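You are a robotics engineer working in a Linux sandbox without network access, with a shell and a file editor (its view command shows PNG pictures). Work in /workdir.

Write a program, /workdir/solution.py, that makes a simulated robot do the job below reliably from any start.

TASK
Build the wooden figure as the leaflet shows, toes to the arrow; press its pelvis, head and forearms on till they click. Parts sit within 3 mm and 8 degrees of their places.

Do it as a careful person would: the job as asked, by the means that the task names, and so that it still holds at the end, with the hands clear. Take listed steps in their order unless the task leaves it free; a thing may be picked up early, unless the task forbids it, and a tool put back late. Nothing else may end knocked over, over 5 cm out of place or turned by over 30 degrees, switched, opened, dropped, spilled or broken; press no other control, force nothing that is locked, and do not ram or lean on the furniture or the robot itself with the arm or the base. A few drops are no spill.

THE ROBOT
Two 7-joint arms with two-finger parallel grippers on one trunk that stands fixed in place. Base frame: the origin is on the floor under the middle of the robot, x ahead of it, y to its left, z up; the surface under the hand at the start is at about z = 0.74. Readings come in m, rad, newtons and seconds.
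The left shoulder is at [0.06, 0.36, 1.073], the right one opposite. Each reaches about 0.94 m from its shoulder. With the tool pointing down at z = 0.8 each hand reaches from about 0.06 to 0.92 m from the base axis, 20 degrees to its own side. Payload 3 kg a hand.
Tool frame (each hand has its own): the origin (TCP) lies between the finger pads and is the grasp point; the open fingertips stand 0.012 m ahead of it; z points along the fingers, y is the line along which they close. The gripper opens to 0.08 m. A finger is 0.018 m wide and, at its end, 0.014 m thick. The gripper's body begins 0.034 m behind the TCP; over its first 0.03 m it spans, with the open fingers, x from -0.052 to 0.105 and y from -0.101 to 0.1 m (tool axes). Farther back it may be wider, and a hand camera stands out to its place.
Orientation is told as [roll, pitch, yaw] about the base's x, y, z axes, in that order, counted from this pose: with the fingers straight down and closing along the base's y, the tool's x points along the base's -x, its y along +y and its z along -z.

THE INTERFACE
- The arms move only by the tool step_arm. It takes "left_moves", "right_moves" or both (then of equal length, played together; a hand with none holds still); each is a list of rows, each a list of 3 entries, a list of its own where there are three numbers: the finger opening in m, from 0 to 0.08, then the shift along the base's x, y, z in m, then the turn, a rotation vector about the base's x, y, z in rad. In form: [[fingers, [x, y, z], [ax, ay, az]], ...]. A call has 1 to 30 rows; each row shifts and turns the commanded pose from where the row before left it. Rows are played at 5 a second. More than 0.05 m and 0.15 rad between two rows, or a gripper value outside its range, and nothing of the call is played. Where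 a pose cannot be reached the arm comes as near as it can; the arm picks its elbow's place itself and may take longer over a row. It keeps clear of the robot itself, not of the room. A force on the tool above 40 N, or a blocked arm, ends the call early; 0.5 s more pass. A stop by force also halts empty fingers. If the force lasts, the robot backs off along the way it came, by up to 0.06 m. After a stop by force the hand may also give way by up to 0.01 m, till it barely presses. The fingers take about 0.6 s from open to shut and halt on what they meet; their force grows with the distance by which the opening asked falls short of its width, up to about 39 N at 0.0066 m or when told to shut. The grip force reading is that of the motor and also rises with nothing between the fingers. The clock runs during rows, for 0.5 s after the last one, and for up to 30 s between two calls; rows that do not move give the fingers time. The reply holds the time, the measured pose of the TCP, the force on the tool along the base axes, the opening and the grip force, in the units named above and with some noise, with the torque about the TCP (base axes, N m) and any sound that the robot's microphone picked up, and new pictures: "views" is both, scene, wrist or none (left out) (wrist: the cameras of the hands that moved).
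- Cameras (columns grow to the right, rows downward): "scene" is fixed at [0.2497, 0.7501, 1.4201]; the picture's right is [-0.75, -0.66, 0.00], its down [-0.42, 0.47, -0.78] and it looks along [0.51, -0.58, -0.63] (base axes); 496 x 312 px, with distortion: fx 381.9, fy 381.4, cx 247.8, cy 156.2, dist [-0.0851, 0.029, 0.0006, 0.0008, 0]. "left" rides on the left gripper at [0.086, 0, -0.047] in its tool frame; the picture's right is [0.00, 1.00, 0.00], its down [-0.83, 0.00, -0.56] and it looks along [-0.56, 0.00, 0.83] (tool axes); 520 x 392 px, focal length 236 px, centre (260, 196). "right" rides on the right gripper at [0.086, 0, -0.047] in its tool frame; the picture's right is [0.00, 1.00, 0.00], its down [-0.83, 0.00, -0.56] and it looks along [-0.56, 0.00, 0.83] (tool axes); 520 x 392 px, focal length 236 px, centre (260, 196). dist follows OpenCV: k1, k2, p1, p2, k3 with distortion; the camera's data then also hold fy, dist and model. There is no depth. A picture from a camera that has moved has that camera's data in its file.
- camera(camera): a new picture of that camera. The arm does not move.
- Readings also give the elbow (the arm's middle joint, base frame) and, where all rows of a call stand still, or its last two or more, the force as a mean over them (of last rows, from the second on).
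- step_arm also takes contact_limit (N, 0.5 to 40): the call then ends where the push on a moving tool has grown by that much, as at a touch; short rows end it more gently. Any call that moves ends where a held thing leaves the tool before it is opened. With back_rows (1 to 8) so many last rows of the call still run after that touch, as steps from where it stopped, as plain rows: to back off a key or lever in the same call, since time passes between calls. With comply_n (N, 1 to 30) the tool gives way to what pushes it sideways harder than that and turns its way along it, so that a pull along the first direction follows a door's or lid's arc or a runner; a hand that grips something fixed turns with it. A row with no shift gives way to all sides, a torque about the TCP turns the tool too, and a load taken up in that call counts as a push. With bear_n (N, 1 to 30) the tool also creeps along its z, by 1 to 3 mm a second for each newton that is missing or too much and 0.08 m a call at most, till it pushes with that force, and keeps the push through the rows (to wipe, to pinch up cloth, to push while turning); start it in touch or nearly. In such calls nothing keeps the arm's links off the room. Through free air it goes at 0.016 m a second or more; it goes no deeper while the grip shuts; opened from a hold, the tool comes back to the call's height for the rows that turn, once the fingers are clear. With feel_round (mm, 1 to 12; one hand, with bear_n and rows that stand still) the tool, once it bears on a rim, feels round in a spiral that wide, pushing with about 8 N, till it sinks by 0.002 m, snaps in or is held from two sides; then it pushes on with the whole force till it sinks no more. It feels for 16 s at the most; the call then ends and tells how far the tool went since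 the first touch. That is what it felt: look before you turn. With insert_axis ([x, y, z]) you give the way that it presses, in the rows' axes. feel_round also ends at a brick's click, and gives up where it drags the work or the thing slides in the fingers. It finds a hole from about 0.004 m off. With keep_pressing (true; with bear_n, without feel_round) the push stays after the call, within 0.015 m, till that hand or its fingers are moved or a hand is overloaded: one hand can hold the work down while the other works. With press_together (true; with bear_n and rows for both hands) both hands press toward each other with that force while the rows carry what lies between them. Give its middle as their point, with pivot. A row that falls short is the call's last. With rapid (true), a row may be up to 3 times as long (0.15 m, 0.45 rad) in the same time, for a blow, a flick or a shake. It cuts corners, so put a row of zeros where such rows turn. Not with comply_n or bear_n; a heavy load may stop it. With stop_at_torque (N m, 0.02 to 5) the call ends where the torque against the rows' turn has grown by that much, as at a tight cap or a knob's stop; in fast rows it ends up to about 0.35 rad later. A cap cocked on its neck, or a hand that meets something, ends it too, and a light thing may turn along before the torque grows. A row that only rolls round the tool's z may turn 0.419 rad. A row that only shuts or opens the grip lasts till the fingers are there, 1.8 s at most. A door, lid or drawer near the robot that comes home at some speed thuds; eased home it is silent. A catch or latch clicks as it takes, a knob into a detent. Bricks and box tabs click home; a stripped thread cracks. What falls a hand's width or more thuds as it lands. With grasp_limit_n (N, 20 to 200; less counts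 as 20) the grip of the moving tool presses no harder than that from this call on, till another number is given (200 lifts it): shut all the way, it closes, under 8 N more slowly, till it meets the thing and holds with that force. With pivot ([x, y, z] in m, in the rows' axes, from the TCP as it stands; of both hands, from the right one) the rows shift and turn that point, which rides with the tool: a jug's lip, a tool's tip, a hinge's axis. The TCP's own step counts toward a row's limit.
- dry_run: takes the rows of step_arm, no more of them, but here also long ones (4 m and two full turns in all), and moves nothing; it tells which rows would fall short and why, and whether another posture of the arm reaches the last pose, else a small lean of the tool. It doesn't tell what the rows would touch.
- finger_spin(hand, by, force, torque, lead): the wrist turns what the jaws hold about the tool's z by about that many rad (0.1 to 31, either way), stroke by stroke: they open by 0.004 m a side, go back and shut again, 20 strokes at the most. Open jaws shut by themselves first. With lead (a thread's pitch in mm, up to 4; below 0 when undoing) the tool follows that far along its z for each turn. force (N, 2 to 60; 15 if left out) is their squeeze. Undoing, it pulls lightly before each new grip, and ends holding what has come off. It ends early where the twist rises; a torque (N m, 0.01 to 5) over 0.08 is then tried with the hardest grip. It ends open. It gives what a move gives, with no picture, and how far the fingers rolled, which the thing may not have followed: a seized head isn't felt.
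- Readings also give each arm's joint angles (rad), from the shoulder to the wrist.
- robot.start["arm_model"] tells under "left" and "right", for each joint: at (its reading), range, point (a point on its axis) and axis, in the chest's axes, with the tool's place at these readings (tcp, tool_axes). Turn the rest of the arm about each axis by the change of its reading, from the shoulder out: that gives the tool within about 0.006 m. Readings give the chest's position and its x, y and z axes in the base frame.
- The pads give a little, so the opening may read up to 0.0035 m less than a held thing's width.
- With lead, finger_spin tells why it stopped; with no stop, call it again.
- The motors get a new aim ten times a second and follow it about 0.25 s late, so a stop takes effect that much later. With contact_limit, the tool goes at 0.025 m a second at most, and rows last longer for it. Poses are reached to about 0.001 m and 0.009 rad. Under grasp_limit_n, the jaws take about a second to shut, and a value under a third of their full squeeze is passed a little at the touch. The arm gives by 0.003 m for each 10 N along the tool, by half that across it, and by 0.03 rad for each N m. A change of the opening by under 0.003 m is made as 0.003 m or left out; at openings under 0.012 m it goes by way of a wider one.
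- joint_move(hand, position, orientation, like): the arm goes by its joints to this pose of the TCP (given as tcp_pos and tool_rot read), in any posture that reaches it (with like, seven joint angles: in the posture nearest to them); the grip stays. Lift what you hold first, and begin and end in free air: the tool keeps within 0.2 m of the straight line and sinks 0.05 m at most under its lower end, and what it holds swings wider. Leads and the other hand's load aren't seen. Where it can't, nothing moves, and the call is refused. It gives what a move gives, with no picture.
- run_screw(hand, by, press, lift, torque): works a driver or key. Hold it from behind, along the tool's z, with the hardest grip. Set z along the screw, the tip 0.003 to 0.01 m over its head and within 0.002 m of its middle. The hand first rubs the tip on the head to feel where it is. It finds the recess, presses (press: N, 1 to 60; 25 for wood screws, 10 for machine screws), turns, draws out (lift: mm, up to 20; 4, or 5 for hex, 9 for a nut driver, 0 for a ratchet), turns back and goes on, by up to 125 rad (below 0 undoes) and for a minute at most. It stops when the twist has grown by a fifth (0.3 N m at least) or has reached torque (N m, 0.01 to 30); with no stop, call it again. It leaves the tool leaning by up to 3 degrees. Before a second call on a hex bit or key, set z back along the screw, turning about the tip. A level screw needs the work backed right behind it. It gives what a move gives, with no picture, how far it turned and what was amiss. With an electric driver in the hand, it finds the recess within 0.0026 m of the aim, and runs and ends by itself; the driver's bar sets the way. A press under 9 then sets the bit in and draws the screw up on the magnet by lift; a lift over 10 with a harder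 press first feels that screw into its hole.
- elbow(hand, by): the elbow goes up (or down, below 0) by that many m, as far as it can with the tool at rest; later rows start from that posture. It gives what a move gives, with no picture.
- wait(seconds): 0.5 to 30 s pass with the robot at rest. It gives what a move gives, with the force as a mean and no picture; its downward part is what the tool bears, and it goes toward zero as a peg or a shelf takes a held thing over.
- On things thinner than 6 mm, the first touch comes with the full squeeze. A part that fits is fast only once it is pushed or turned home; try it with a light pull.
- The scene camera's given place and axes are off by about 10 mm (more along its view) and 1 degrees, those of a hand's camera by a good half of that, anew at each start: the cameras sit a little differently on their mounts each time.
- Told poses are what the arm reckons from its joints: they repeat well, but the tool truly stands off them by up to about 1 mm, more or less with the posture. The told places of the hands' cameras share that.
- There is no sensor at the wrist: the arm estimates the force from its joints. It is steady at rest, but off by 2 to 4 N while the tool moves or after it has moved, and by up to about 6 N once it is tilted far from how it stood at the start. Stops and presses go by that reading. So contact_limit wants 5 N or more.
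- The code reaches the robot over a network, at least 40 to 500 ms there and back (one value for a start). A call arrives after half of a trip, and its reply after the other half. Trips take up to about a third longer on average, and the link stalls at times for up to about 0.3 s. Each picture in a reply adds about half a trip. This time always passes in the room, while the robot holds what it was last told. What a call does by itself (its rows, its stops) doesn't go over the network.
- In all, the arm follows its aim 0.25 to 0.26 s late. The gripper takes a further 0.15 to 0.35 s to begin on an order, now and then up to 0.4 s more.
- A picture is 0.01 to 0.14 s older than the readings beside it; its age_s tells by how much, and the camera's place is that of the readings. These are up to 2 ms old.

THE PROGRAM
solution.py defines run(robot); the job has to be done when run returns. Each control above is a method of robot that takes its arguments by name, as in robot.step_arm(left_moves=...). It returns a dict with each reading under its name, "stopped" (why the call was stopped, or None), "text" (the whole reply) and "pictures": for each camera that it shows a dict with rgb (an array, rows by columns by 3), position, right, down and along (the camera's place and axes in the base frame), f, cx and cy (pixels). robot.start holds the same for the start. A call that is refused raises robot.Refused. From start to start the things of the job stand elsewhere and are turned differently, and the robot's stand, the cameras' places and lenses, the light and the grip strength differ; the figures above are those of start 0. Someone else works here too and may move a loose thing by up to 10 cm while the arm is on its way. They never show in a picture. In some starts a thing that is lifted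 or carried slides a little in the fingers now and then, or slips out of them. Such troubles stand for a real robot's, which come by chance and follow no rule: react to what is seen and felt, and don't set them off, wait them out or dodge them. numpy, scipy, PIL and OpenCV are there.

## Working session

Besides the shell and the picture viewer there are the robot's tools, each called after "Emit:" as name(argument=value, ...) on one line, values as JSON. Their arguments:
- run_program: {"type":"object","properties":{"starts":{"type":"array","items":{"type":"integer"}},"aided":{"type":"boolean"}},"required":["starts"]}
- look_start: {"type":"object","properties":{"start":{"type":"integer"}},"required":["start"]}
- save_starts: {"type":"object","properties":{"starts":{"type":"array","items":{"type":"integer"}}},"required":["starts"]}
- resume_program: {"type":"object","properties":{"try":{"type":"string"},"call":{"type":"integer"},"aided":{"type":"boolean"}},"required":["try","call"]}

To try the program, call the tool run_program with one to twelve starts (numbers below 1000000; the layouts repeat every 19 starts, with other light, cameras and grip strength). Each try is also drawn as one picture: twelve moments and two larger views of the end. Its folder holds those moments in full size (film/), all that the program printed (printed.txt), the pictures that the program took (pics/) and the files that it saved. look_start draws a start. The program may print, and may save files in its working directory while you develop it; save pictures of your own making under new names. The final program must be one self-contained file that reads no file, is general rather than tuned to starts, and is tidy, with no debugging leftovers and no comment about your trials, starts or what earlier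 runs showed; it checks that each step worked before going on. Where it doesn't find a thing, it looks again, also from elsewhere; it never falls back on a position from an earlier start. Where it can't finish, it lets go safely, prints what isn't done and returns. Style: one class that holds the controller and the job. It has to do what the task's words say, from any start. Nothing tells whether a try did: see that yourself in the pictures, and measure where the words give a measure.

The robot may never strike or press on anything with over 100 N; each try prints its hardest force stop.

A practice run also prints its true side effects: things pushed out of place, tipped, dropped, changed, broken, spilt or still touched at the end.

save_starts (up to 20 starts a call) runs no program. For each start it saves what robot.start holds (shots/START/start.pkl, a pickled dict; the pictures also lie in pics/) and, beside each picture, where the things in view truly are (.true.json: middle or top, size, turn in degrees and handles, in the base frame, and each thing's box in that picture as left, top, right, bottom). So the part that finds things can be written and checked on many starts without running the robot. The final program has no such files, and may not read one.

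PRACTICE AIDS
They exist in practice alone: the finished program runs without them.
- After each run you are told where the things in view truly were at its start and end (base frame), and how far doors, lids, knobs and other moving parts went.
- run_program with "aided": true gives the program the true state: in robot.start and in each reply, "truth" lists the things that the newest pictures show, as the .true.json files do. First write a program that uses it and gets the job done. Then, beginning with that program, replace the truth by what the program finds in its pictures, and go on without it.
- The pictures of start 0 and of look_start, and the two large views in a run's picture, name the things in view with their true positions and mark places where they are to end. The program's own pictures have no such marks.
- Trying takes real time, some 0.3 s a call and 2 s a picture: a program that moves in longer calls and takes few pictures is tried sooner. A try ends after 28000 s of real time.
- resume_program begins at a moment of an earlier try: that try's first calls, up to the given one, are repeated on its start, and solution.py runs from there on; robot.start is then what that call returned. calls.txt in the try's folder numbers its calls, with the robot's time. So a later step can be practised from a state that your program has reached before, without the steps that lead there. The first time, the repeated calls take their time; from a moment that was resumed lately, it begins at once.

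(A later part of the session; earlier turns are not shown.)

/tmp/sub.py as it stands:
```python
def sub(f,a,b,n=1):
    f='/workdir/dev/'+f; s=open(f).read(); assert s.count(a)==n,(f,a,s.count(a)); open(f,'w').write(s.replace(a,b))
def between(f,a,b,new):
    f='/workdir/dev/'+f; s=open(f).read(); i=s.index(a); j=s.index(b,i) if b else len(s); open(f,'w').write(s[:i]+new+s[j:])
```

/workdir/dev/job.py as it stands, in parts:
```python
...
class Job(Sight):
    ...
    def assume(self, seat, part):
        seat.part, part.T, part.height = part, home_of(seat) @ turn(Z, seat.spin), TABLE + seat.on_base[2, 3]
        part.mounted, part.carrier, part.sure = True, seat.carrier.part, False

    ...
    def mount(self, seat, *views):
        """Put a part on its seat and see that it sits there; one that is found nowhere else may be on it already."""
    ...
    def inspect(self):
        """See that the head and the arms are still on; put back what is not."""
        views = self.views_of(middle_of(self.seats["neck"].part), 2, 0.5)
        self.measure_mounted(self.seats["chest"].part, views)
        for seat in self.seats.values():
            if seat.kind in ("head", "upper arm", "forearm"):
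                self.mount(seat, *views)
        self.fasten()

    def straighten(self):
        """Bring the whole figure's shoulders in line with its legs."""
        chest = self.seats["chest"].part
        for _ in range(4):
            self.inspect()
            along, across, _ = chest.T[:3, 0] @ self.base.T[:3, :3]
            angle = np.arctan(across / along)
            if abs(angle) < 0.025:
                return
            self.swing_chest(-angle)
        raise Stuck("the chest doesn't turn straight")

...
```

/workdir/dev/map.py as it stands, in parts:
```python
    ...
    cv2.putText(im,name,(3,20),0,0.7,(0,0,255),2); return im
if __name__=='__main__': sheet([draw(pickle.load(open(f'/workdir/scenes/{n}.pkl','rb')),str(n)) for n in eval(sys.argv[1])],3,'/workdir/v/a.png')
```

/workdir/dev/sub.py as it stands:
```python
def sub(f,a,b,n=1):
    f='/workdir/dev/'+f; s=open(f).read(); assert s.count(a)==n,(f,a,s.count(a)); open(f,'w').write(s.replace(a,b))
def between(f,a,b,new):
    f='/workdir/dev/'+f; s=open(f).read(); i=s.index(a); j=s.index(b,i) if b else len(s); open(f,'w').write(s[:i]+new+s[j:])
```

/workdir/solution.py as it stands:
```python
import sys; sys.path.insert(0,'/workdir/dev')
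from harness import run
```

```bash
cd /workdir/dev; python3 - <<'E'
from sub import *
sub('job.py','''            if seat.kind in ("head", "upper arm", "forearm"):
                self.mount(seat, *views)
''','''            if seat.kind in ("head", "upper arm", "forearm"):
                if seat.part:
                    self.assume(seat, seat.part)
                self.mount(seat, *views)
''')
sub('job.py','if abs(angle) < 0.025:','if abs(angle) < 0.03:')
E
grep -h "sits head" ../runs/032*/out.txt | cut -c1-120 | head -14; cat build.py; python3 build.py /tmp/built.py; wc /tmp/built.py; grep -n "^class \|^def \|^# \|^import\|^from" /tmp/built.py | cut -c1-110 | head -120
```

```text
   v161 sits head True d[0.1 0.  1.9] sh1.00/49 w0.97 err[-1.   0.8 -0.3] tilt0/1 yaw59/112
   v201 sits head True d[0.2 0.  1.7] sh1.00/84 w0.94 err[-0.3  0.3 -1.4] tilt0/0 yaw59/112
   v165 sits head True d[0.1 0.1 2.5] sh0.79/68 w0.94 err[ 1.4 -0.  -1.8] tilt0/0 yaw93/159
   v203 sits head True d[ 0.1 -0.   1.9] sh1.00/94 w0.96 err[-0.   0.3 -2. ] tilt0/0 yaw93/159
   v177 sits head True d[0.7 0.3 2.2] sh0.83/58 w0.93 err[ 0.2 -0.7 -1.5] tilt0/0 yaw121/-178
   v227 sits head True d[ 0.1 -0.1  2.4] sh0.99/92 w0.95 err[-0.9 -0.  -2. ] tilt0/0 yaw121/-179
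   v159 sits head True d[0.1 0.9 0.6] sh1.00/38 w0.96 err[ 0.5 -1.9  0. ] tilt0/1 yaw-149/-97
   v244 sits head True d[ 0.1 -0.1  1.4] sh1.00/97 w0.96 err[-0.3  1.1 -1.7] tilt0/1 yaw-150/-96
   v159 sits head True d[ 0.1 -0.5  3.9] sh0.98/51 w0.97 err[ 0.3  1.5 -2.1] tilt0/3 yaw57/111
   v199 sits head True d[-0.4 -0.4  3.9] sh0.94/95 w0.96 err[ 0.4  1.2 -2.6] tilt0/3 yaw57/112
   v143 sits head True d[0.2 0.4 1.1] sh1.00/41 w0.97 err[-0.2 -0.4 -0.1] tilt0/1 yaw-121/-78
   v183 sits head True d[0.  0.4 1.4] sh0.99/90 w0.96 err[-0.1 -0.2 -0.8] tilt0/1 yaw-120/-78
"""merges the dev modules into one self-contained file: build.py [OUT]"""
import re,sys
D='/workdir/dev/'
HEAD='''"""Builds the wooden figure of the leaflet.

The hand cameras are calibrated on the table's grain. A small pixel classifier tells wood, holes, steel and the base
from the rest, and the parts' shapes are fitted to its outlines: on the table, in the fingers and on the figure. The
base is stood between the arms with its arrow toward the robot. Then each part is fetched, threaded on its pin, pressed
home if it clicks, and looked at once more. Lengths are in m unless a comment says mm.
"""
import base64
import functools
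import io
import itertools
import lzma
from types import SimpleNamespace

import cv2
import numpy as np
from scipy import ndimage
from scipy.optimize import least_squares, linear_sum_assignment
from scipy.sparse.csgraph import dijkstra
from scipy.spatial import ConvexHull, cKDTree
from scipy.spatial.transform import Rotation
'''
TITLES={'kin':'poses and arm kinematics','shapes':'shapes','motion':'tool poses','net':'the pixel classifier','vision':'cameras and outlines','find':'finding things','sight':'','job':'the plan of the figure'}
top,methods=[],[]
for m,title in TITLES.items():
    s=re.sub(r'^(from \S+ import .*|import .*|# ----)\n','',open(D+m+'.py').read(),flags=re.M)
    s=re.sub(r'class Stuck\(Exception\):\n.*\n\n\n','',s).replace('Stuck','RuntimeError')
    parts=re.split(r'^class \w+(?:\(\w+\))?:\n',s,flags=re.M)
    body=parts[0].strip('\n')
    top.append((f'# ---- {title} ----\n\n'+'\n'*body.startswith(('def ','@')) if title else '')+body)
    methods+=[p.strip('\n') for p in parts[1:]]
init=re.match(r'    def __init__\(self, robot\):\n        super\(\).__init__\(robot\)\n(.*?\n)\n',methods[2],flags=re.S)
methods[2]=methods[2][init.end():]
methods[0]=methods[0].replace('\n\n    # ---- moving ----','\n'+init.group(1)+'\n    # ---- moving ----',1)
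cls='class FigureBuilder:\n    """The controller and the job. A step that can\'t go on as planned raises RuntimeError and is tried anew."""\n\n'+'\n\n'.join(methods)
w=open(D+'weights.py').read()
out=HEAD+'\n'+'\n\n\n'.join(top+[cls,'def run(robot):\n    FigureBuilder(robot).build()','# The pixel classifier: its channels at full, half and smaller scales, and its packed weights.\n'+w])
open(sys.argv[1] if len(sys.argv)>1 else '/workdir/solution.py','w').write(out); compile(out,'s','exec'); print(out.count('\n'),len(out),max(map(len,out.split('\n'))))
2321 147694 147
  2321  14589 147694 /tmp/built.py
4:from the rest, and the parts' shapes are fitted to its outlines: on the table, in the fingers and on the fig
8:import base64
9:import functools
10:import io
11:import itertools
12:import lzma
13:from types import SimpleNamespace
15:import cv2
16:import numpy as np
17:from scipy import ndimage
18:from scipy.optimize import least_squares, linear_sum_assignment
19:from scipy.sparse.csgraph import dijkstra
20:from scipy.spatial import ConvexHull, cKDTree
21:from scipy.spatial.transform import Rotation
23:# ---- poses and arm kinematics ----
30:def unit(v):
34:def pose(position=(0, 0, 0), rotation=np.eye(3)):
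40:def turn(axis, angle):
44:def frame(position, z, x):
51:def inv(T):
55:def apply(T, points):
59:def arm_from(start, hand):
69:def forward(arm, q):
82:def settle(arm, goals, q, steps, margin=0.15, pull=0.15):
102:def postures(arm, goals):
115:# ---- shapes ----
124:def lathe(profile, depth=1.0, power=2.0, corners=20):
132:def ball(centre, radius, low=-1.0, high=1.0):
137:def block(xs, ys, zs):
141:def mouth(z, radius, x=0.0):
145:def pin(low, high, radius):
149:def shoulder(side):
154:def convex(material, corners):
166:def moved(piece, T):
172:def skin_of(piece, step):
179:def shape(*pieces):
187:def tube(profile, hole):
222:def pierce(piece, T, origin, rays):
235:def gripper_boxes(opening):
245:def box_distance(boxes, points):
252:def board_distance(boards, points):
257:# ---- tool poses ----
265:def euler(R):
273:def shifted(T, by):
277:def gap(A, B):
282:def close(A, B, shift, twist):
287:def aimed(eye, at, heading):
293:def arm_balls(arm, q):
308:def other(hand):
312:def backed(T, by):
317:# ---- the pixel classifier ----
321:def network():
333:def segment(rgb):
354:# ---- cameras and outlines ----
360:def told_camera(picture):
365:def nudged(T, change):
370:def project(view, points):
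376:def rays_of(view, pixels):
380:def on_level(view, pixels, z):
385:def sample(image, pixels):
390:def in_picture(view, pixels, border=2):
394:def colours(rgb):
402:def white_balance(rgb):
411:def table_matches(views, search):
449:def calibrate(views):
468:def finger_pieces(opening):
479:def clear_mask(view):
488:def cast(view, pixels, bodies):
505:def outline(view, pieces, T, others):
535:def find_edges(view, pixels, normals, materials, reach):
551:def wood_share(kind, T, views, others):
565:def fit(kind, T, views, others, slack, turn_slack, axes=np.eye(3), search=0.005, held=False, near=None, ri
616:# ---- finding things ----
623:def share_seen(views, masks, points, reach=0.6):
634:def level_grid(xs, ys, z):
638:def regions(mask, grid, least):
645:def find_scenery(views):
671:def find_pegs(views, boards):
684:def nearest_views(views, point, count):
701:def judge(views, middle, radius, step, others):
731:def resting(kind, upward, heading, place):
738:def guesses(kind, place, heading, headings=4):
747:def identify(views, cloud, kinds, level, others, expected=()):
776:def leeway(T):
781:def wooden_clouds(views, level, low, high, bodies):
797:def find_parts(views, kinds, level, low, high, bodies):
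814:def find_base(views, riders):
840:# Views of the table's left half: where the camera is, the spot that it looks at, and the way that the fin
849:def middle_of(part):
853:def upright(T):
857:def unlikeliness(part, grip, axes):
864:# ---- the plan of the figure ----
870:# Where each part is gripped: the point and the width in mm, the line of closing (None: any across the par
890:# Grasps for want of better ones: by how much the closing fingers turn the part, and how far off its middl
892:# The ways of their own that may point up when parts are put down, with costs; the others stand or lie on 
897:def figure_seats():
920:def home_of(seat):
924:def goals_of(seat):
932:def facing(place):
937:def behind(places, site, spread):
942:def table_goal(T, cost, fall=0.0):
947:def stands(hover, tip, kind, grip):
963:class FigureBuilder:
2064:def run(robot):
2068:# The pixel classifier: its channels at full, half and smaller scales, and its packed weights.
```

```bash
cd /workdir/dev; sed -n '1,30p;315,353p;614,862p' /tmp/built.py; sed -n '2060,2074p' /tmp/built.py | cut -c1-150; python3 -m pyflakes /tmp/built.py 2>&1 | head
```

```text
"""Builds the wooden figure of the leaflet.

The hand cameras are calibrated on the table's grain. A small pixel classifier tells wood, holes, steel and the base
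from the rest, and the parts' shapes are fitted to its outlines: on the table, in the fingers and on the figure. The
base is stood between the arms with its arrow toward the robot. Then each part is fetched, threaded on its pin, pressed
home if it clicks, and looked at once more. Lengths are in m unless a comment says mm.
"""
import base64
import functools
import io
import itertools
import lzma
from types import SimpleNamespace

import cv2
import numpy as np
from scipy import ndimage
from scipy.optimize import least_squares, linear_sum_assignment
from scipy.sparse.csgraph import dijkstra
from scipy.spatial import ConvexHull, cKDTree
from scipy.spatial.transform import Rotation

# ---- poses and arm kinematics ----

X, Y, Z = np.eye(3)
TOOL_DOWN = np.diag([-1.0, 1.0, -1.0])
REST = np.array([0.0, 0.0, 0.0, 2.1, 0.0, 1.2, -0.8])


def unit(v):


# ---- the pixel classifier ----


@functools.cache
def network():
    """The layers of the pixel classifier, a small U-Net: the change of scale before each, its kernels and its biases."""
    a, b, c = WIDTHS
    channels = [3, a, a, b, b, c, c, c, c, b, a, a, 6]
    data, layers = io.BytesIO(lzma.decompress(base64.b85decode("".join(WEIGHTS.split())))), []
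    for change, inputs, outputs in zip("--v-vvv^^^^-", channels, channels[1:]):
        scale, bias = np.frombuffer(data.read(4 * outputs), np.float16).astype(np.float32).reshape(2, -1, 1)
        kernels = np.frombuffer(data.read(9 * inputs * outputs), np.int8).reshape(outputs, -1)
        layers.append((change, kernels * scale, bias))
    return layers


def segment(rgb):
    """For each material a map (0 to 255) of how surely the picture shows it; holes also count as wood."""
    height, width, _ = rgb.shape
    padded = cv2.copyMakeBorder(rgb, 0, -height % 16, 0, -width % 16, cv2.BORDER_REFLECT)
    red, green, blue = np.log(np.moveaxis(padded, 2, 0).astype(np.float32) + 8)
    x, skipped = np.stack([1.5 * (green - 4.4), 5 * (red - green) - 1, 3 * (green - blue) - 1]), []
    for change, kernels, bias in network():
        if change == "v":
            skipped.append(x)
            x = (x[:, ::2, ::2] + x[:, ::2, 1::2] + x[:, 1::2, ::2] + x[:, 1::2, 1::2]) / 4
        elif change == "^":
            x = x.repeat(2, 1).repeat(2, 2) + skipped.pop()
        windows = np.lib.stride_tricks.sliding_window_view(np.pad(x, ((0, 0), (1, 1), (1, 1))), (3, 3), (1, 2))
        scores = np.stack([kernels @ row.reshape(kernels.shape[1], -1) + bias for row in windows.transpose(1, 3, 4, 0, 2)], 1)
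        x = np.maximum(scores, 0.1 * scores)
    odds = np.exp(scores - scores.max(0))[:, :height, :width]
    maps = odds / odds.sum(0)
    maps[WOOD] += maps[HOLE]
    return (255 * maps).clip(0, 255).astype(np.uint8)




# ---- finding things ----

UPWARD = {"foot": (Z, -Z, X, -X), "shin": (Z, -Z, Y), "knee": (Z, Y, Y + Z), "thigh": (Z, -Z, Y), "pelvis": (Z, Y),
          "waist": (Z, Y, Y + Z), "chest": (Z, -Z, Y), "neck": (Z, Y), "head": (Z, Y), "upper arm": (Z, Y),
          "forearm": (Z, Y, X)}


def share_seen(views, masks, points, reach=0.6):
    """For a grid of points, the mean of the views' masks (0 to 255) where they show them, and how many do."""
    total, count = np.zeros((2,) + points.shape[:2], np.float32)
    for view, mask in zip(views, masks):
        pixels, depth = project(view, points)
        seen = sample(view.clear, pixels) * (depth > 0.02) * (depth < reach)
        total += seen * sample(mask, pixels).astype(np.float32) / 255
        count += seen
    return total / np.maximum(count, 1), count


def level_grid(xs, ys, z):
    return block(xs, ys, [z]).reshape(len(xs), len(ys), 3)


def regions(mask, grid, least):
    """Corner points, on the grid, of the mask's regions of more than so many cells; the largest first."""
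    mask = cv2.morphologyEx(mask.astype(np.uint8), cv2.MORPH_OPEN, np.ones((7, 7)))
    contours = sorted(cv2.findContours(mask, cv2.RETR_EXTERNAL, cv2.CHAIN_APPROX_SIMPLE)[0], key=cv2.contourArea)[::-1]
    return [grid[c[:, 0, 1], c[:, 0, 0], :2].astype(np.float32) for c in contours if cv2.contourArea(c) > least]


def find_scenery(views):
    """The table's edges, the peg boards (pose and half sizes) and points on the leaflet's easel."""
    xs, ys = np.arange(0.2, 1.35, 0.002), np.arange(-0.85, 0.7, 0.002)
    grid = level_grid(xs, ys, (TABLE + BOARD) / 2)
    masks = np.array([np.array(colours(view.rgb)) & (view.maps[WOOD] < 100) for view in views], np.uint8) * 255
    table, board, paper = [share_seen(views, masks[:, k], grid, 0.9)[0] > 0.6 for k in range(3)]
    across, along = xs[table[:, abs(ys) < 0.45].mean(1) > 0.25], ys[table.mean(0) > 0.15]
    front, back, right = across.min(), across.max(), along.min()
    inside = (grid[..., 0] > front) & (grid[..., 0] < back) & (grid[..., 1] > right)
    boards = []
    for region in regions(board & inside, grid, 3000):
        middle, size, angle = cv2.minAreaRect(region)
        boards.append((pose([*middle, BOARD]) @ turn(Z, np.radians(angle)), np.array(size) / 2 + 0.003))
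    easel = [np.zeros((0, 3))]
    for region in regions(paper & inside, grid, 8000)[:1]:
        corners = cv2.approxPolyDP(cv2.convexHull(region), 0.008, True)[:, 0]
        edges = np.roll(corners, -1, 0) - corners
        lower = edges[:, 1].argmin()
        T = frame([*corners[lower], TABLE], Z, [*edges[lower], 0])
        points = block(np.arange(-0.01, np.linalg.norm(edges[lower]) + 0.015, 0.008), np.arange(0, 0.24, 0.008), np.arange(0, 0.26, 0.008))
        top = np.minimum(2.0 * points[:, 1] + 0.008, 0.25)
        shell = (points[:, 2] > top - 0.016) | (points[:, 0] == points[0, 0]) | (points[:, 0] == points[-1, 0])
        easel.append(apply(T, points[shell & (points[:, 2] <= top)]))
    return (front, back, right), boards, np.vstack(easel)


def find_pegs(views, boards):
    """Places on the boards where something small stands out in all views."""
    marks, pegs = [], []
    for view in views:
        light = (45 * np.log(cv2.GaussianBlur(view.rgb[..., 2].astype(np.float32), (0, 0), 0.6) + 10)).astype(np.uint8)
        marks.append(cv2.multiply(cv2.absdiff(light, cv2.medianBlur(light, 11)), 20))
    for T, half in boards:
        grid = apply(T, level_grid(*[np.arange(0.01 - h, h - 0.01, 0.001) for h in half], 0.002))
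        mark = cv2.GaussianBlur(share_seen(views, marks, grid, 0.45)[0], (0, 0), 1)
        pegs += list(grid[(mark > 0.33) & (mark == ndimage.maximum_filter(mark, 21))])
    return pegs


def nearest_views(views, point, count):
    """The views that show a point best, from ways that differ."""
    seen = []
    for view in views:
        pixels, depth = project(view, point + 0.015 * np.vstack([X, -X, Y, -Y]))
        if depth.min() > 0.03 and in_picture(view, pixels).all() and sample(view.clear, pixels[None]).all():
            seen.append(view)
    lines = np.array([view.T[:3, 3] - point for view in seen]).reshape(-1, 3)
    cost, chosen = np.linalg.norm(lines, axis=1), []
    for _ in range(min(count, len(seen))):
        chosen.append(seen[cost.argmin()])
        best = cost.argmin()
        cost = cost * (1 + 0.5 * np.exp(-(np.linalg.norm(unit(lines) - unit(lines[best]), axis=1) / 0.3) ** 2))
        cost[best] = np.inf
    return chosen


def judge(views, middle, radius, step, others):
    """A function that tells how much more of the views (in square mm each) a body near the middle would explain."""
    samples = []
    for view in views:
        centre, depth = project(view, middle)
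        steps = np.arange(-radius, radius, step) * view.f / depth
        pixels = block(centre[0] + steps, centre[1] + steps, [0])[:, :2] + 0.3 * np.outer(np.tile(steps, len(steps)), [0.1, 0])
        pixels = pixels[in_picture(view, pixels)]
        if len(pixels):
            belief = np.array([sample(layer, pixels[None])[0] for layer in view.maps]) / 255
            belief[WOOD] += GLARE * belief[PRINT]
            belief = np.vstack([belief, np.full(len(pixels), 0.5)])
            material, _, depth = cast(view, pixels, others + view.hand)
            samples.append((view.T[:3, 3], rays_of(view, pixels), belief, material, depth))

    def gain(kind, T):
        total = 0.0
        for eye, rays, belief, before, nearest in samples:
            after = before
            for piece in SHAPES[kind].pieces:
                depth = pierce(piece, T, eye, rays)
                after, nearest = np.where(depth < nearest, piece.material, after), np.minimum(depth, nearest)
            changed = np.nonzero(after != before)[0]
            total += (belief[after[changed], changed] - belief[before[changed], changed]).sum()
            total += (2 * belief[HOLE, after == HOLE] - 1).sum()
        return total * (1000 * step) ** 2 / max(len(samples), 1)

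    return gain


def resting(kind, upward, heading, place):
    """The pose in which a part rests at a place with the given way of its own pointing up."""
    R = turn(Z, heading) @ inv(frame([0, 0, 0], upward, -Y if abs(unit(upward)[2]) > 0.9 else Z))
    middle = apply(R, SHAPES[kind].middle)
    return shifted(R, place - [middle[0], middle[1], apply(R, SHAPES[kind].skin)[:, 2].min()])


def guesses(kind, place, heading, headings=4):
    """Poses in which a part may rest at a place, where the wood that was seen stretches along heading."""
    for upward in UPWARD[kind]:
        on_end = abs(unit(upward)[2]) > 0.9
        count = 1 if on_end and kind not in ("foot", "chest", "pelvis", "forearm") else 8 if kind in ("knee", "waist", "neck") else headings
        for k in range(count):
            yield resting(kind, upward, heading + 2 * np.pi * k / count, place)


def identify(views, cloud, kinds, level, others, expected=()):
    """For a cloud of wooden points, each kind's best pose there and how well it explains the views."""
    middle = cloud.mean(0)
    views = nearest_views(views, middle, 4) or views
    others = [(pieces, T) for pieces, T in others if np.linalg.norm(T[:2, 3] - middle[:2]) < 0.2]
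    radius = np.linalg.norm(cloud - middle, axis=1).max() + 0.015
    rough, fine = judge(views, middle, radius, radius / 20, others), judge(views, middle, radius, radius / 40, others)
    tree = cKDTree(cloud[:, :2])
    thickest = cloud[max(tree.query_ball_point(cloud[:, :2], 0.018), key=len)]
    trials = [(rough(kind, T), kind, T) for kind, T in expected]
    for points in [cloud, thickest] if np.linalg.norm((thickest.mean(0) - middle)[:2]) > 0.005 else [cloud]:
        stretch = np.linalg.eigh(np.cov(points[:, :2].T))[1][:, 1]
        place = np.append(points.mean(0)[:2], level(points.mean(0)))
        trials += [(rough(kind, T), kind, T) for kind in kinds for T in guesses(kind, place, np.arctan2(stretch[1], stretch[0]))]
    trials.sort(key=lambda trial: -trial[0])
    found, tried = {}, []
    for score, kind, T in trials:
        way = (kind, round(T[2, 2]))
        if score > 0.55 * trials[0][0] > 0 and tried.count(way) < 2 and len(tried) < 12:
            tried.append(way)
            T, share, _ = fit(kind, T, views, others, *leeway(T), search=0.006)
            if 0.95 < abs(T[2, 2]) < 0.9999:
                T = frame(T[:3, 3], Z * T[2, 2], T[:3, 0])
                T, share, _ = fit(kind, T, views, others, *leeway(T), search=0.003)
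            score = fine(kind, T) * min(0.75 + 0.25 * share, 4 * share ** 2) * (1.03 if T[2, 2] > 0.99 else 1.0)
            found[kind] = max(found.get(kind, (-np.inf, T)), (score, T), key=lambda result: result[0])
    return found


def leeway(T):
    """How far a resting part's guessed pose may be off: little in height and tilt where it stands on end."""
    return ([0.004, 0.004, 0.001], [0.003, 0.003, 0.4]) if abs(T[2, 2]) > 0.995 else ([0.004, 0.004, 0.003], 0.25)


def wooden_clouds(views, level, low, high, bodies):
    """Clouds of points in a stretch of the table that look wooden in all views and belong to no known body."""
    xs, ys, zs = np.arange(low[0], high[0], 0.004), np.arange(low[1], high[1], 0.004), TABLE + np.arange(0.005, 0.08, 0.006)
    points = block(xs, ys, zs).reshape(len(xs), -1, 3)
    share, count = share_seen(views, [view.maps[WOOD] for view in views], points, 0.55)
    solid = (share > 0.72) & (count >= 2)
    free = points[solid][:, 2] > level(points[solid])
    for pieces, T in bodies:
        for piece in pieces:
            free &= (apply(inv(T), points[solid]) @ piece.faces[:, :3].T + piece.faces[:, 3]).max(1) > 0.005
    solid[solid] = free
    labels, count = ndimage.label(solid.reshape(len(xs), len(ys), -1))
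    labels, points = labels[labels > 0], points[solid]
    return [cloud for cloud in (points[labels == k + 1] for k in range(count)) if len(cloud) >= 10 and cloud[:, 2].min() < TABLE + 0.04]


def find_parts(views, kinds, level, low, high, bodies):
    """The loose parts, out of the given kinds, that the views show in a stretch of the table: (kind, pose) pairs."""
    kinds, found = list(kinds), []
    while kinds:
        known = bodies + [(SHAPES[kind].pieces, T) for kind, T in found]
        results = [identify(views, cloud, set(kinds), level, known) for cloud in wooden_clouds(views, level, low, high, known)]
        scores = np.array([[max(result.get(kind, (0,))[0], 0) for kind in kinds] for result in results]).reshape(-1, len(kinds))
        new = [(kinds[k], results[n][kinds[k]][1]) for n, k in zip(*linear_sum_assignment(-scores))
               if scores[n, k] > 0.35e6 * SHAPES[kinds[k]].volume ** (2 / 3)]
        if not new:
            break
        for kind, _ in new:
            kinds.remove(kind)
        found += new
    return found


def find_base(views, riders):
    """The pose of the figure's base, or None; riders are the bodies on it, with poses in its frame."""
    grid = level_grid(np.arange(0.25, 1.05, 0.004), np.arange(-0.65, 0.65, 0.004), TABLE + 0.022)
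    share, count = share_seen(views, [cv2.add(view.maps[DISC], view.maps[PRINT]) for view in views], grid)
    disc = cv2.getStructuringElement(cv2.MORPH_ELLIPSE, (35, 35)).astype(np.float32)
    match = cv2.filter2D(share * (count > 0), -1, disc / disc.sum())
    if match.max() < 0.5:
        return None
    middle = grid[np.unravel_index(match.argmax(), match.shape)]
    views = nearest_views(views, middle, 4)
    gain = judge(views, middle, 0.06, 0.003, [])
    T = max((pose([*middle[:2], TABLE]) @ turn(Z, yaw) for yaw in np.arange(0, 2 * np.pi, np.pi / 12)), key=lambda T: gain("base", T))

    def fitted(T, *leeway):
        return fit("base", T, views, [(pieces, T @ at) for pieces, at in riders], *leeway, search=0.008)

    T, share, _ = fitted(T, [0.005, 0.005, 0.001], [0.003, 0.003, 0.2])
    if share < 0.7:
        for way in np.radians(np.arange(0, 360, 45)):
            leaning = pose(T[:3, 3] + 0.008 * Z) @ turn(turn(Z, way)[:3, 0], 0.18) @ pose(rotation=T[:3, :3])
            leaning, found, _ = fitted(fitted(leaning, 0.01, 0.15)[0], 0.01, 0.15)
            if found > max(share, 0.55):
                T, share = leaning, found
    return T if share > 0.4 else None


# Views of the table's left half: where the camera is, the spot that it looks at, and the way that the fingers point.
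SURVEY = [((0.40, 0.38, 1.07), (0.58, 0.38), (1, 0)), ((0.36, 0.12, 1.07), (0.50, 0.12), (1, 0.3)),
          ((0.58, 0.04, 1.12), (0.60, 0.28), (0.4, 1)), ((0.58, 0.12, 1.13), (0.74, 0.06), (1, -0.4)),
          ((0.70, 0.20, 1.11), (0.84, 0.10), (1, -0.8)), ((0.66, 0.34, 1.11), (0.79, 0.36), (1, 0.1)),
          ((0.56, 0.44, 1.10), (0.62, 0.24), (0.2, -1)), ((0.56, 0.28, 1.12), (0.52, 0.30), (1, 0.2))]
STUBBY = ("knee", "waist", "neck", "head")
PAD = np.array([0, 0, 0.003])


def middle_of(part):
    return apply(part.T, SHAPES[part.kind].middle)


def upright(T):
    return T[2, 2] > 0.999


def unlikeliness(part, grip, axes):
    """The cost of believing that a held part has gone to another grip; it slides most easily along the last of the axes."""
    shift = (apply(grip @ inv(part.grip), PAD) - PAD) @ axes
    off_pads = np.linalg.norm((apply(grip, SHAPES[part.kind].skin) - PAD)[:, ::2], axis=1).min() > 0.007
    return 40 * np.hypot(*shift[:2]) + 4 * abs(shift[2]) + 0.15 * np.linalg.norm(gap(part.grip, grip)[1]) + off_pads

                self.lower(hand)
        print("\n".join(f"Not done: {words} ({amiss})." for words, amiss in undone.items() if amiss) or "The figure is built.")


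def run(robot):
    FigureBuilder(robot).build()


# The pixel classifier: its channels at full, half and smaller scales, and its packed weights.
WIDTHS = (12, 18, 26)
WEIGHTS = """
000010RR90|NsC0{{SY43I;l!ga-h0o^Bsb!+{z}Z8ro}ELpY!7vVhBBbP#IwM0@<+`X^6I#@UEyG;IAoWe<FfXWUt8PSABb*-R4II$Egw60$Z@$eTj>8HjSg6vKjVBH6?
a!Lj;NbxUl)>hu`N~Jmh#2C$lMl09L5?G=Raj5)v29X%-A*qFRdSzt`Aqmn^N<RoBC$jqwh6H35SIzCiCCwYW#N1yzO$Gx@Bdh`8YT5S!otMe6<0@?m%%JUW_@CT`QMX+V
DkRqRb6+>PZahb6&N&Q3R<E3JZRN)$Y@;HQGGVH%&Jo?Xco6ujmD21js}cNxlDRh@))J}elSvQjD}=lvJq~1(0MH=PGMaC$P{iL`cdzW4B~_9sh6{jjLS2B~G#I_78k2><
*R(#qZK>M0t9b9B@t9en7F?Xo=r$fP2|q2fzX=LY9f}hIuBucgoy<Y-D^uT|Yyj0H@I|6%{OlyjwAt<s6j+iv)Co??1R8>#<Nvw;BBU+uUB8P^ZMIgiN`JWgi$5+Jk{+Gr
python3.13: No module named pyflakes
```

```bash
cd /workdir/dev; python3 - <<'E'
from sub import *
sub('build.py',"open(sys.argv[1] if","out=re.sub(r'\\n{4,}','\\n\\n\\n',out)\nopen(sys.argv[1] if")
E
python3 build.py; ls resume.txt last.txt 2>&1
```

```text
2321 147694 147
ls: cannot access 'resume.txt': No such file or directory
ls: cannot access 'last.txt': No such file or directory
```

Emit:
run_program(starts=[86,87,88,89,90,91])

```text
start 86: the program ran to its end; ended at 1072 s after 476 calls; force stops 0; side effects: none; picture: runs/041_start86/film.png
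truly, at the start (base frame, m): figure base middle [0.753, -0.004, 0.832], turned -93.0 degrees; figure foot middle [0.593, -0.062, 0.747], turned 28.0 degrees; figure shin middle [0.662, 0.122, 0.769], turned 47.0 degrees; knee ball middle [0.808, 0.138, 0.747], turned -176.0 degrees; figure thigh middle [0.671, 0.376, 0.777], turned -173.0 degrees; figure foot middle [0.766, 0.148, 0.747], turned -179.0 degrees; figure shin middle [0.556, 0.348, 0.769], turned 6.0 degrees; knee ball middle [0.795, 0.478, 0.747], turned 71.0 degrees; figure thigh middle [0.702, 0.173, 0.769], turned -120.0 degrees; waist ball middle [0.79, -0.321, 0.756], turned -114.0 degrees; figure chest middle [0.914, -0.126, 0.77], turned 35.0 degrees; figure neck middle [0.577, -0.207, 0.746], turned 40.0 degrees; upper arm middle [0.596, 0.152, 0.77], turned -134.0 degrees; upper arm middle [0.525, -0.128, 0.77], turned 7.0 degrees; figure pelvis middle [0.651, -0.169, 0.754], turned -147.0 degrees; figure head middle [0.728, -0.232, 0.761], turned -159.0 degrees
truly, at the end (base frame, m): figure base middle [0.604, 0.0, 0.832], turned -90.0 degrees; figure foot middle [0.592, 0.013, 0.769], turned -88.0 degrees; figure shin middle [0.604, -0.014, 0.806], turned 46.0 degrees; knee ball middle [0.604, -0.014, 0.842], turned 171.0 degrees; figure thigh middle [0.604, 0.014, 0.878], turned 116.0 degrees; figure foot middle [0.592, -0.014, 0.769], turned -89.0 degrees; figure shin middle [0.604, 0.014, 0.806], turned 23.0 degrees; knee ball middle [0.604, 0.014, 0.842], turned 13.0 degrees; figure thigh middle [0.604, -0.014, 0.878], turned -141.0 degrees; waist ball middle [0.604, 0.0, 0.948], turned -161.0 degrees; figure chest middle [0.604, 0.0, 0.986], turned 90.0 degrees; figure neck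 middle [0.604, 0.0, 1.014], turned 91.0 degrees; upper arm middle [0.604, 0.059, 1.022], turned -75.0 degrees; upper arm middle [0.604, -0.06, 1.022], turned -25.0 degrees; figure pelvis middle [0.604, 0.0, 0.971], turned 89.0 degrees; figure head middle [0.604, 0.0, 1.041], turned 117.0 degrees
Mishap: the fingers met something on their way to the waist.
The figure is built.

start 87: the program ran to its end; ended at 1462 s after 569 calls; force stops 0; side effects: none; picture: runs/041_start87/film.png
truly, at the start (base frame, m): figure base middle [0.672, -0.025, 0.832], turned 104.0 degrees; figure foot middle [0.523, 0.238, 0.747], turned 148.0 degrees; figure shin middle [0.666, 0.444, 0.769], turned 161.0 degrees; knee ball middle [0.76, 0.119, 0.747], turned 38.0 degrees; figure thigh middle [0.606, 0.376, 0.769], turned -17.0 degrees; figure foot middle [0.8, 0.033, 0.747], turned 75.0 degrees; figure shin middle [0.589, 0.206, 0.769], turned -43.0 degrees; knee ball middle [0.554, 0.166, 0.747], turned 175.0 degrees; figure thigh middle [0.64, 0.171, 0.769], turned 154.0 degrees; waist ball middle [0.891, -0.34, 0.748], turned -111.0 degrees; figure chest middle [0.929, -0.125, 0.77], turned -163.0 degrees; figure neck middle [0.797, -0.424, 0.746], turned -125.0 degrees; upper arm middle [0.851, -0.039, 0.77], turned -153.0 degrees; upper arm middle [0.619, -0.16, 0.778], turned 6.0 degrees; figure pelvis middle [0.686, -0.479, 0.75], turned -74.0 degrees; figure head middle [0.541, -0.314, 0.753], turned 131.0 degrees
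truly, at the end (base frame, m): figure base middle [0.604, 0.0, 0.832], turned -90.0 degrees; figure foot middle [0.592, -0.013, 0.769], turned -92.0 degrees; figure shin middle [0.604, 0.014, 0.806], turned 138.0 degrees; knee ball middle [0.604, -0.014, 0.842], turned 22.0 degrees; figure thigh middle [0.604, 0.014, 0.878], turned -19.0 degrees; figure foot middle [0.592, 0.014, 0.769], turned -92.0 degrees; figure shin middle [0.604, -0.014, 0.806], turned -11.0 degrees; knee ball middle [0.604, 0.014, 0.842], turned 89.0 degrees; figure thigh middle [0.604, -0.014, 0.878], turned 87.0 degrees; waist ball middle [0.604, 0.0, 0.948], turned -104.0 degrees; figure chest middle [0.604, 0.0, 0.986], turned -89.0 degrees; figure neck middle [0.604, 0.0, 1.014], turned -53.0 degrees; upper arm middle [0.603, 0.059, 1.022], turned -159.0 degrees; upper arm middle [0.605, -0.06, 1.022], turned -77.0 degrees; figure pelvis middle [0.604, 0.0, 0.971], turned 90.0 degrees; figure head middle [0.604, 0.0, 1.041], turned -92.0 degrees
Mishap: the arm was stopped on its way.
Mishap: the foot is not where it was.
The figure is built.

start 88: the program ran to its end; ended at 1322 s after 576 calls; force stops 0; side effects: none; picture: runs/041_start88/film.png
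truly, at the start (base frame, m): figure base middle [0.719, 0.023, 0.832], turned 176.0 degrees; figure foot middle [0.643, 0.232, 0.747], turned 7.0 degrees; figure shin middle [0.845, 0.032, 0.769], turned -146.0 degrees; knee ball middle [0.723, 0.132, 0.747], turned 161.0 degrees; figure thigh middle [0.639, 0.166, 0.769], turned 137.0 degrees; figure foot middle [0.772, 0.437, 0.747], turned 20.0 degrees; figure shin middle [0.533, 0.235, 0.769], turned 154.0 degrees; knee ball middle [0.598, 0.301, 0.747], turned -24.0 degrees; figure thigh middle [0.61, 0.063, 0.769], turned 98.0 degrees; waist ball middle [0.665, -0.422, 0.748], turned -64.0 degrees; figure chest middle [0.861, -0.041, 0.77], turned 12.0 degrees; figure neck middle [0.568, -0.019, 0.746], turned 50.0 degrees; upper arm middle [0.747, -0.242, 0.778], turned 153.0 degrees; upper arm middle [0.864, -0.15, 0.77], turned 46.0 degrees; figure pelvis middle [0.784, -0.461, 0.75], turned 112.0 degrees; figure head middle [0.62, -0.12, 0.753], turned 157.0 degrees
truly, at the end (base frame, m): figure base middle [0.603, 0.0, 0.832], turned -90.0 degrees; figure foot middle [0.591, -0.013, 0.769], turned -92.0 degrees; figure shin middle [0.603, -0.014, 0.806], turned 176.0 degrees; knee ball middle [0.603, -0.014, 0.842], turned -171.0 degrees; figure thigh middle [0.603, 0.014, 0.878], turned 122.0 degrees; figure foot middle [0.59, 0.015, 0.769], turned -94.0 degrees; figure shin middle [0.603, 0.014, 0.806], turned 151.0 degrees; knee ball middle [0.603, 0.014, 0.842], turned -30.0 degrees; figure thigh middle [0.603, -0.014, 0.878], turned 114.0 degrees; waist ball middle [0.603, 0.0, 0.948], turned -45.0 degrees; figure chest middle [0.603, 0.0, 0.986], turned 92.0 degrees; figure neck middle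 [0.603, 0.0, 1.014], turned 104.0 degrees; upper arm middle [0.605, -0.06, 1.022], turned 58.0 degrees; upper arm middle [0.602, 0.059, 1.022], turned 61.0 degrees; figure pelvis middle [0.603, 0.0, 0.971], turned 90.0 degrees; figure head middle [0.603, 0.0, 1.041], turned -83.0 degrees
Mishap: the foot is not where it was.
Mishap: the fingers didn't close on the chest.
Mishap: the head can't be brought to its place in this grip.
The figure is built.

start 89: the program ran to its end; ended at 1242 s after 504 calls; force stops 0; side effects: none; picture: runs/041_start89/film.png
truly, at the start (base frame, m): figure base middle [0.775, -0.109, 0.832], turned 29.0 degrees; figure foot middle [0.58, -0.049, 0.747], turned -179.0 degrees; figure shin middle [0.422, 0.102, 0.769], turned 46.0 degrees; knee ball middle [0.537, 0.044, 0.747], turned 35.0 degrees; figure thigh middle [0.689, 0.348, 0.769], turned -19.0 degrees; figure foot middle [0.372, -0.009, 0.747], turned 169.0 degrees; figure shin middle [0.54, -0.045, 0.769], turned -155.0 degrees; knee ball middle [0.481, 0.137, 0.747], turned -102.0 degrees; figure thigh middle [0.376, 0.257, 0.769], turned 9.0 degrees; waist ball middle [0.65, 0.042, 0.748], turned 149.0 degrees; figure chest middle [0.38, -0.226, 0.77], turned 97.0 degrees; figure neck middle [0.674, -0.272, 0.746], turned -5.0 degrees; upper arm middle [0.559, -0.202, 0.77], turned -47.0 degrees; upper arm middle [0.704, -0.349, 0.77], turned 24.0 degrees; figure pelvis middle [0.549, -0.132, 0.75], turned -99.0 degrees; figure head middle [0.645, -0.519, 0.754], turned -100.0 degrees
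truly, at the end (base frame, m): figure base middle [0.627, 0.0, 0.832], turned -91.0 degrees; figure foot middle [0.615, 0.015, 0.769], turned -92.0 degrees; figure shin middle [0.627, 0.014, 0.806], turned 27.0 degrees; knee ball middle [0.627, -0.014, 0.842], turned 23.0 degrees; figure thigh middle [0.627, 0.014, 0.878], turned -50.0 degrees; figure foot middle [0.614, -0.013, 0.769], turned -92.0 degrees; figure shin middle [0.627, -0.014, 0.806], turned 168.0 degrees; knee ball middle [0.627, 0.014, 0.842], turned 174.0 degrees; figure thigh middle [0.626, -0.014, 0.878], turned -55.0 degrees; waist ball middle [0.627, 0.0, 0.948], turned -134.0 degrees; figure chest middle [0.627, 0.0, 0.986], turned 90.0 degrees; figure neck middle [0.627, 0.0, 1.014], turned 32.0 degrees; upper arm middle [0.626, -0.059, 1.022], turned -20.0 degrees; upper arm middle [0.627, 0.06, 1.022], turned 25.0 degrees; figure pelvis middle [0.627, 0.0, 0.971], turned 88.0 degrees; figure head middle [0.627, 0.0, 1.041], turned 139.0 degrees
The figure is built.

start 90: the program ran to its end; ended at 1375 s after 632 calls; force stops 0; side effects: none; picture: runs/041_start90/film.png
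truly, at the start (base frame, m): figure base middle [0.67, -0.167, 0.832], turned 163.0 degrees; figure foot middle [0.533, -0.012, 0.747], turned 154.0 degrees; figure shin middle [0.463, 0.094, 0.769], turned 115.0 degrees; knee ball middle [0.685, 0.165, 0.755], turned -38.0 degrees; figure thigh middle [0.439, 0.255, 0.769], turned -19.0 degrees; figure foot middle [0.607, 0.306, 0.747], turned -168.0 degrees; figure shin middle [0.484, -0.09, 0.769], turned 150.0 degrees; knee ball middle [0.547, 0.231, 0.747], turned -43.0 degrees; figure thigh middle [0.603, 0.36, 0.769], turned -104.0 degrees; waist ball middle [0.706, -0.301, 0.756], turned 179.0 degrees; figure chest middle [0.637, -0.485, 0.778], turned 85.0 degrees; figure neck middle [0.803, -0.144, 0.746], turned -58.0 degrees; upper arm middle [0.44, -0.287, 0.77], turned -31.0 degrees; upper arm middle [0.434, -0.081, 0.77], turned -71.0 degrees; figure pelvis middle [0.459, -0.42, 0.752], turned -62.0 degrees; figure head middle [0.794, -0.342, 0.753], turned -165.0 degrees
truly, at the end (base frame, m): figure base middle [0.604, -0.03, 0.832], turned -90.0 degrees; figure foot middle [0.592, -0.016, 0.769], turned -92.0 degrees; figure shin middle [0.604, -0.044, 0.806], turned 66.0 degrees; knee ball middle [0.604, -0.044, 0.842], turned -59.0 degrees; figure thigh middle [0.604, -0.044, 0.878], turned -22.0 degrees; figure foot middle [0.592, -0.044, 0.769], turned -88.0 degrees; figure shin middle [0.604, -0.016, 0.806], turned 92.0 degrees; knee ball middle [0.604, -0.016, 0.842], turned -54.0 degrees; figure thigh middle [0.604, -0.016, 0.878], turned -108.0 degrees; waist ball middle [0.604, -0.03, 0.948], turned -106.0 degrees; figure chest middle [0.604, -0.03, 0.986], turned 91.0 degrees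; figure neck middle [0.604, -0.03, 1.014], turned 44.0 degrees; upper arm middle [0.603, 0.03, 1.022], turned 176.0 degrees; upper arm middle [0.605, -0.089, 1.022], turned -174.0 degrees; figure pelvis middle [0.604, -0.03, 0.971], turned 91.0 degrees; figure head middle [0.604, -0.03, 1.041], turned -87.0 degrees
Mishap: the arm was stopped on its way.
Mishap: the hand was stopped on its way.
Mishap: the neck doesn't sit in the fingers as it should.
Mishap: the hand was stopped on its way.
The figure is built.

start 91: the program ran to its end; ended at 1478 s after 636 calls; force stops 0; side effects: none; picture: runs/041_start91/film.png
truly, at the start (base frame, m): figure base middle [0.665, -0.076, 0.832], turned 170.0 degrees; figure foot middle [0.553, 0.278, 0.747], turned 169.0 degrees; figure shin middle [0.742, 0.402, 0.769], turned 76.0 degrees; knee ball middle [0.774, 0.056, 0.747], turned 105.0 degrees; figure thigh middle [0.715, 0.046, 0.769], turned -114.0 degrees; figure foot middle [0.607, 0.059, 0.747], turned -111.0 degrees; figure shin middle [0.662, -0.203, 0.769], turned 122.0 degrees; knee ball middle [0.575, 0.119, 0.747], turned 35.0 degrees; figure thigh middle [0.645, 0.333, 0.769], turned -5.0 degrees; waist ball middle [0.848, -0.355, 0.756], turned -107.0 degrees; figure chest middle [0.828, -0.136, 0.77], turned -24.0 degrees; figure neck middle [0.595, -0.286, 0.746], turned 152.0 degrees; upper arm middle [0.609, -0.418, 0.77], turned 136.0 degrees; upper arm middle [0.842, -0.059, 0.77], turned -177.0 degrees; figure pelvis middle [0.816, -0.547, 0.754], turned -14.0 degrees; figure head middle [0.874, -0.485, 0.754], turned -74.0 degrees
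truly, at the end (base frame, m): figure base middle [0.604, 0.0, 0.832], turned -90.0 degrees; figure foot middle [0.592, 0.014, 0.769], turned -92.0 degrees; figure shin middle [0.604, 0.014, 0.806], turned 64.0 degrees; knee ball middle [0.604, -0.014, 0.842], turned 25.0 degrees; figure thigh middle [0.604, -0.014, 0.878], turned -161.0 degrees; figure foot middle [0.592, -0.014, 0.769], turned -91.0 degrees; figure shin middle [0.604, -0.014, 0.806], turned 147.0 degrees; knee ball middle [0.605, 0.014, 0.842], turned -12.0 degrees; figure thigh middle [0.604, 0.014, 0.878], turned -52.0 degrees; waist ball middle [0.604, 0.0, 0.948], turned -115.0 degrees; figure chest middle [0.604, 0.0, 0.986], turned 91.0 degrees; upper arm middle [0.606, -0.06, 1.022], turned 77.0 degrees; figure pelvis middle [0.604, 0.0, 0.971], turned 90.0 degrees; figure forearm middle [0.607, -0.104, 1.056], turned -158.0 degrees
Mishap: the pelvis doesn't sit in the fingers as it should.
Mishap: the pelvis is not where it was.
Mishap: the waist has slid too far in the fingers.
The figure is built.
```

View /workdir/runs/041_start91/film.png

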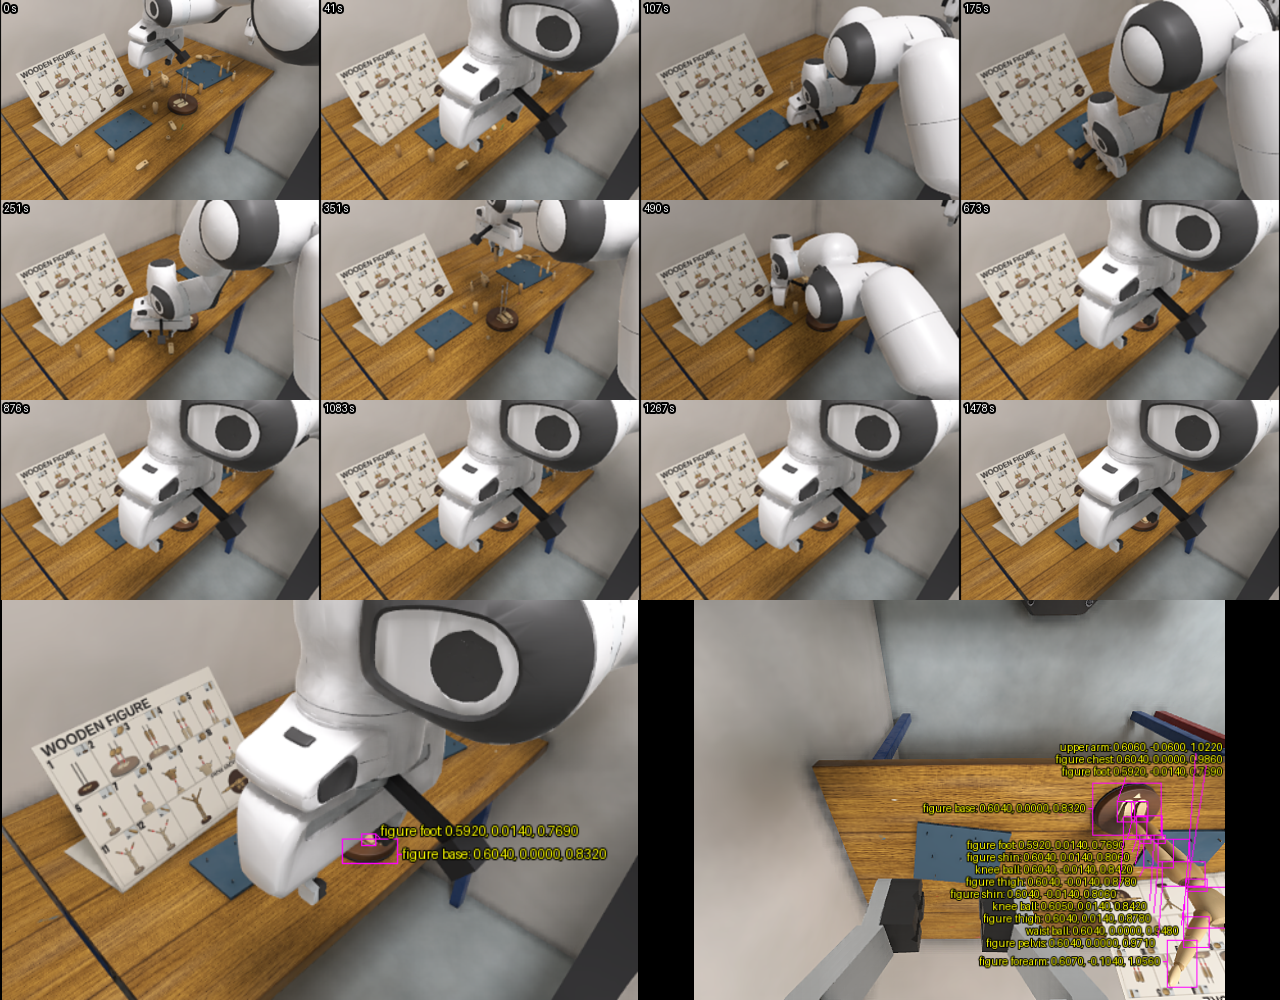

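```bash
cd /workdir; ls runs/041_start91 runs/041_start91/film | head -30; ls runs/041_start91/pics | tail -6; for s in 87 90; do grep -n -i "left the tool\|blocked\|stopped" runs/041_start$s/calls.txt | cut -c1-220 | head -8; done; head -5 runs/041_start87/calls.txt | cut -c1-200
```

```text
runs/041_start91:
calls.txt
film
film.png
pics
printed.txt
solution.py

runs/041_start91/film:
00_0s.png
01_41s.png
02_107s.png
03_175s.png
04_251s.png
05_351s.png
06_490s.png
07_673s.png
08_876s.png
09_1083s.png
10_1267s.png
11_1478s.png
688_right.json
688_right.png
691_right.json
691_right.png
693_right.json
693_right.png
1 2.5 s joint_move
2 4.4 s joint_move
3 5.5 s step_arm
4 7.6 s joint_move
5 8.7 s step_arm
```

```bash
cd /workdir; cat > dev/ends.py <<'E'
"""ends.py 'RUNGLOB' [n]: the last n pictures of each run in one sheet"""
import glob,sys,cv2,numpy as np
n=int(sys.argv[2]) if len(sys.argv)>2 else 2; tiles=[]
for run in sorted(glob.glob('/workdir/runs/'+sys.argv[1]),key=lambda r:int(r.split('start')[1])):
    for f in sorted(glob.glob(run+'/pics/*.png'),key=lambda f:int(f.split('/')[-1].split('_')[0]))[-n:]:
        im=cv2.imread(f)[:,100:420]; cv2.putText(im,run.split('start')[1]+' '+f.split('/')[-1][:-4],(4,14),0,0.45,(0,255,255),1); tiles.append(im)
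c=min(len(tiles),6 if len(tiles)>8 else 4); tiles+=[0*tiles[0]]*(-len(tiles)%c)
cv2.imwrite('/workdir/v/a.png',np.vstack([np.hstack(tiles[k:k+c]) for k in range(0,len(tiles),c)]))
E
python3 dev/ends.py '041*'; cat runs/041_start87/printed.txt; awk 'NR>1{d=$2-p; if($4=="joint_move" && d>12) print $0, d} {p=$2}' runs/041_start87/calls.txt | head -3; tail -3 runs/041_start87/calls.txt
```

```text
Mishap: the arm was stopped on its way.
Mishap: the foot is not where it was.
The figure is built.
35 98.9 s joint_move 32.3
135 361.5 s joint_move 33.4
188 486.3 s joint_move 17
567 1457.8 s joint_move
568 1458.9 s step_arm
569 1461.8 s joint_move
```

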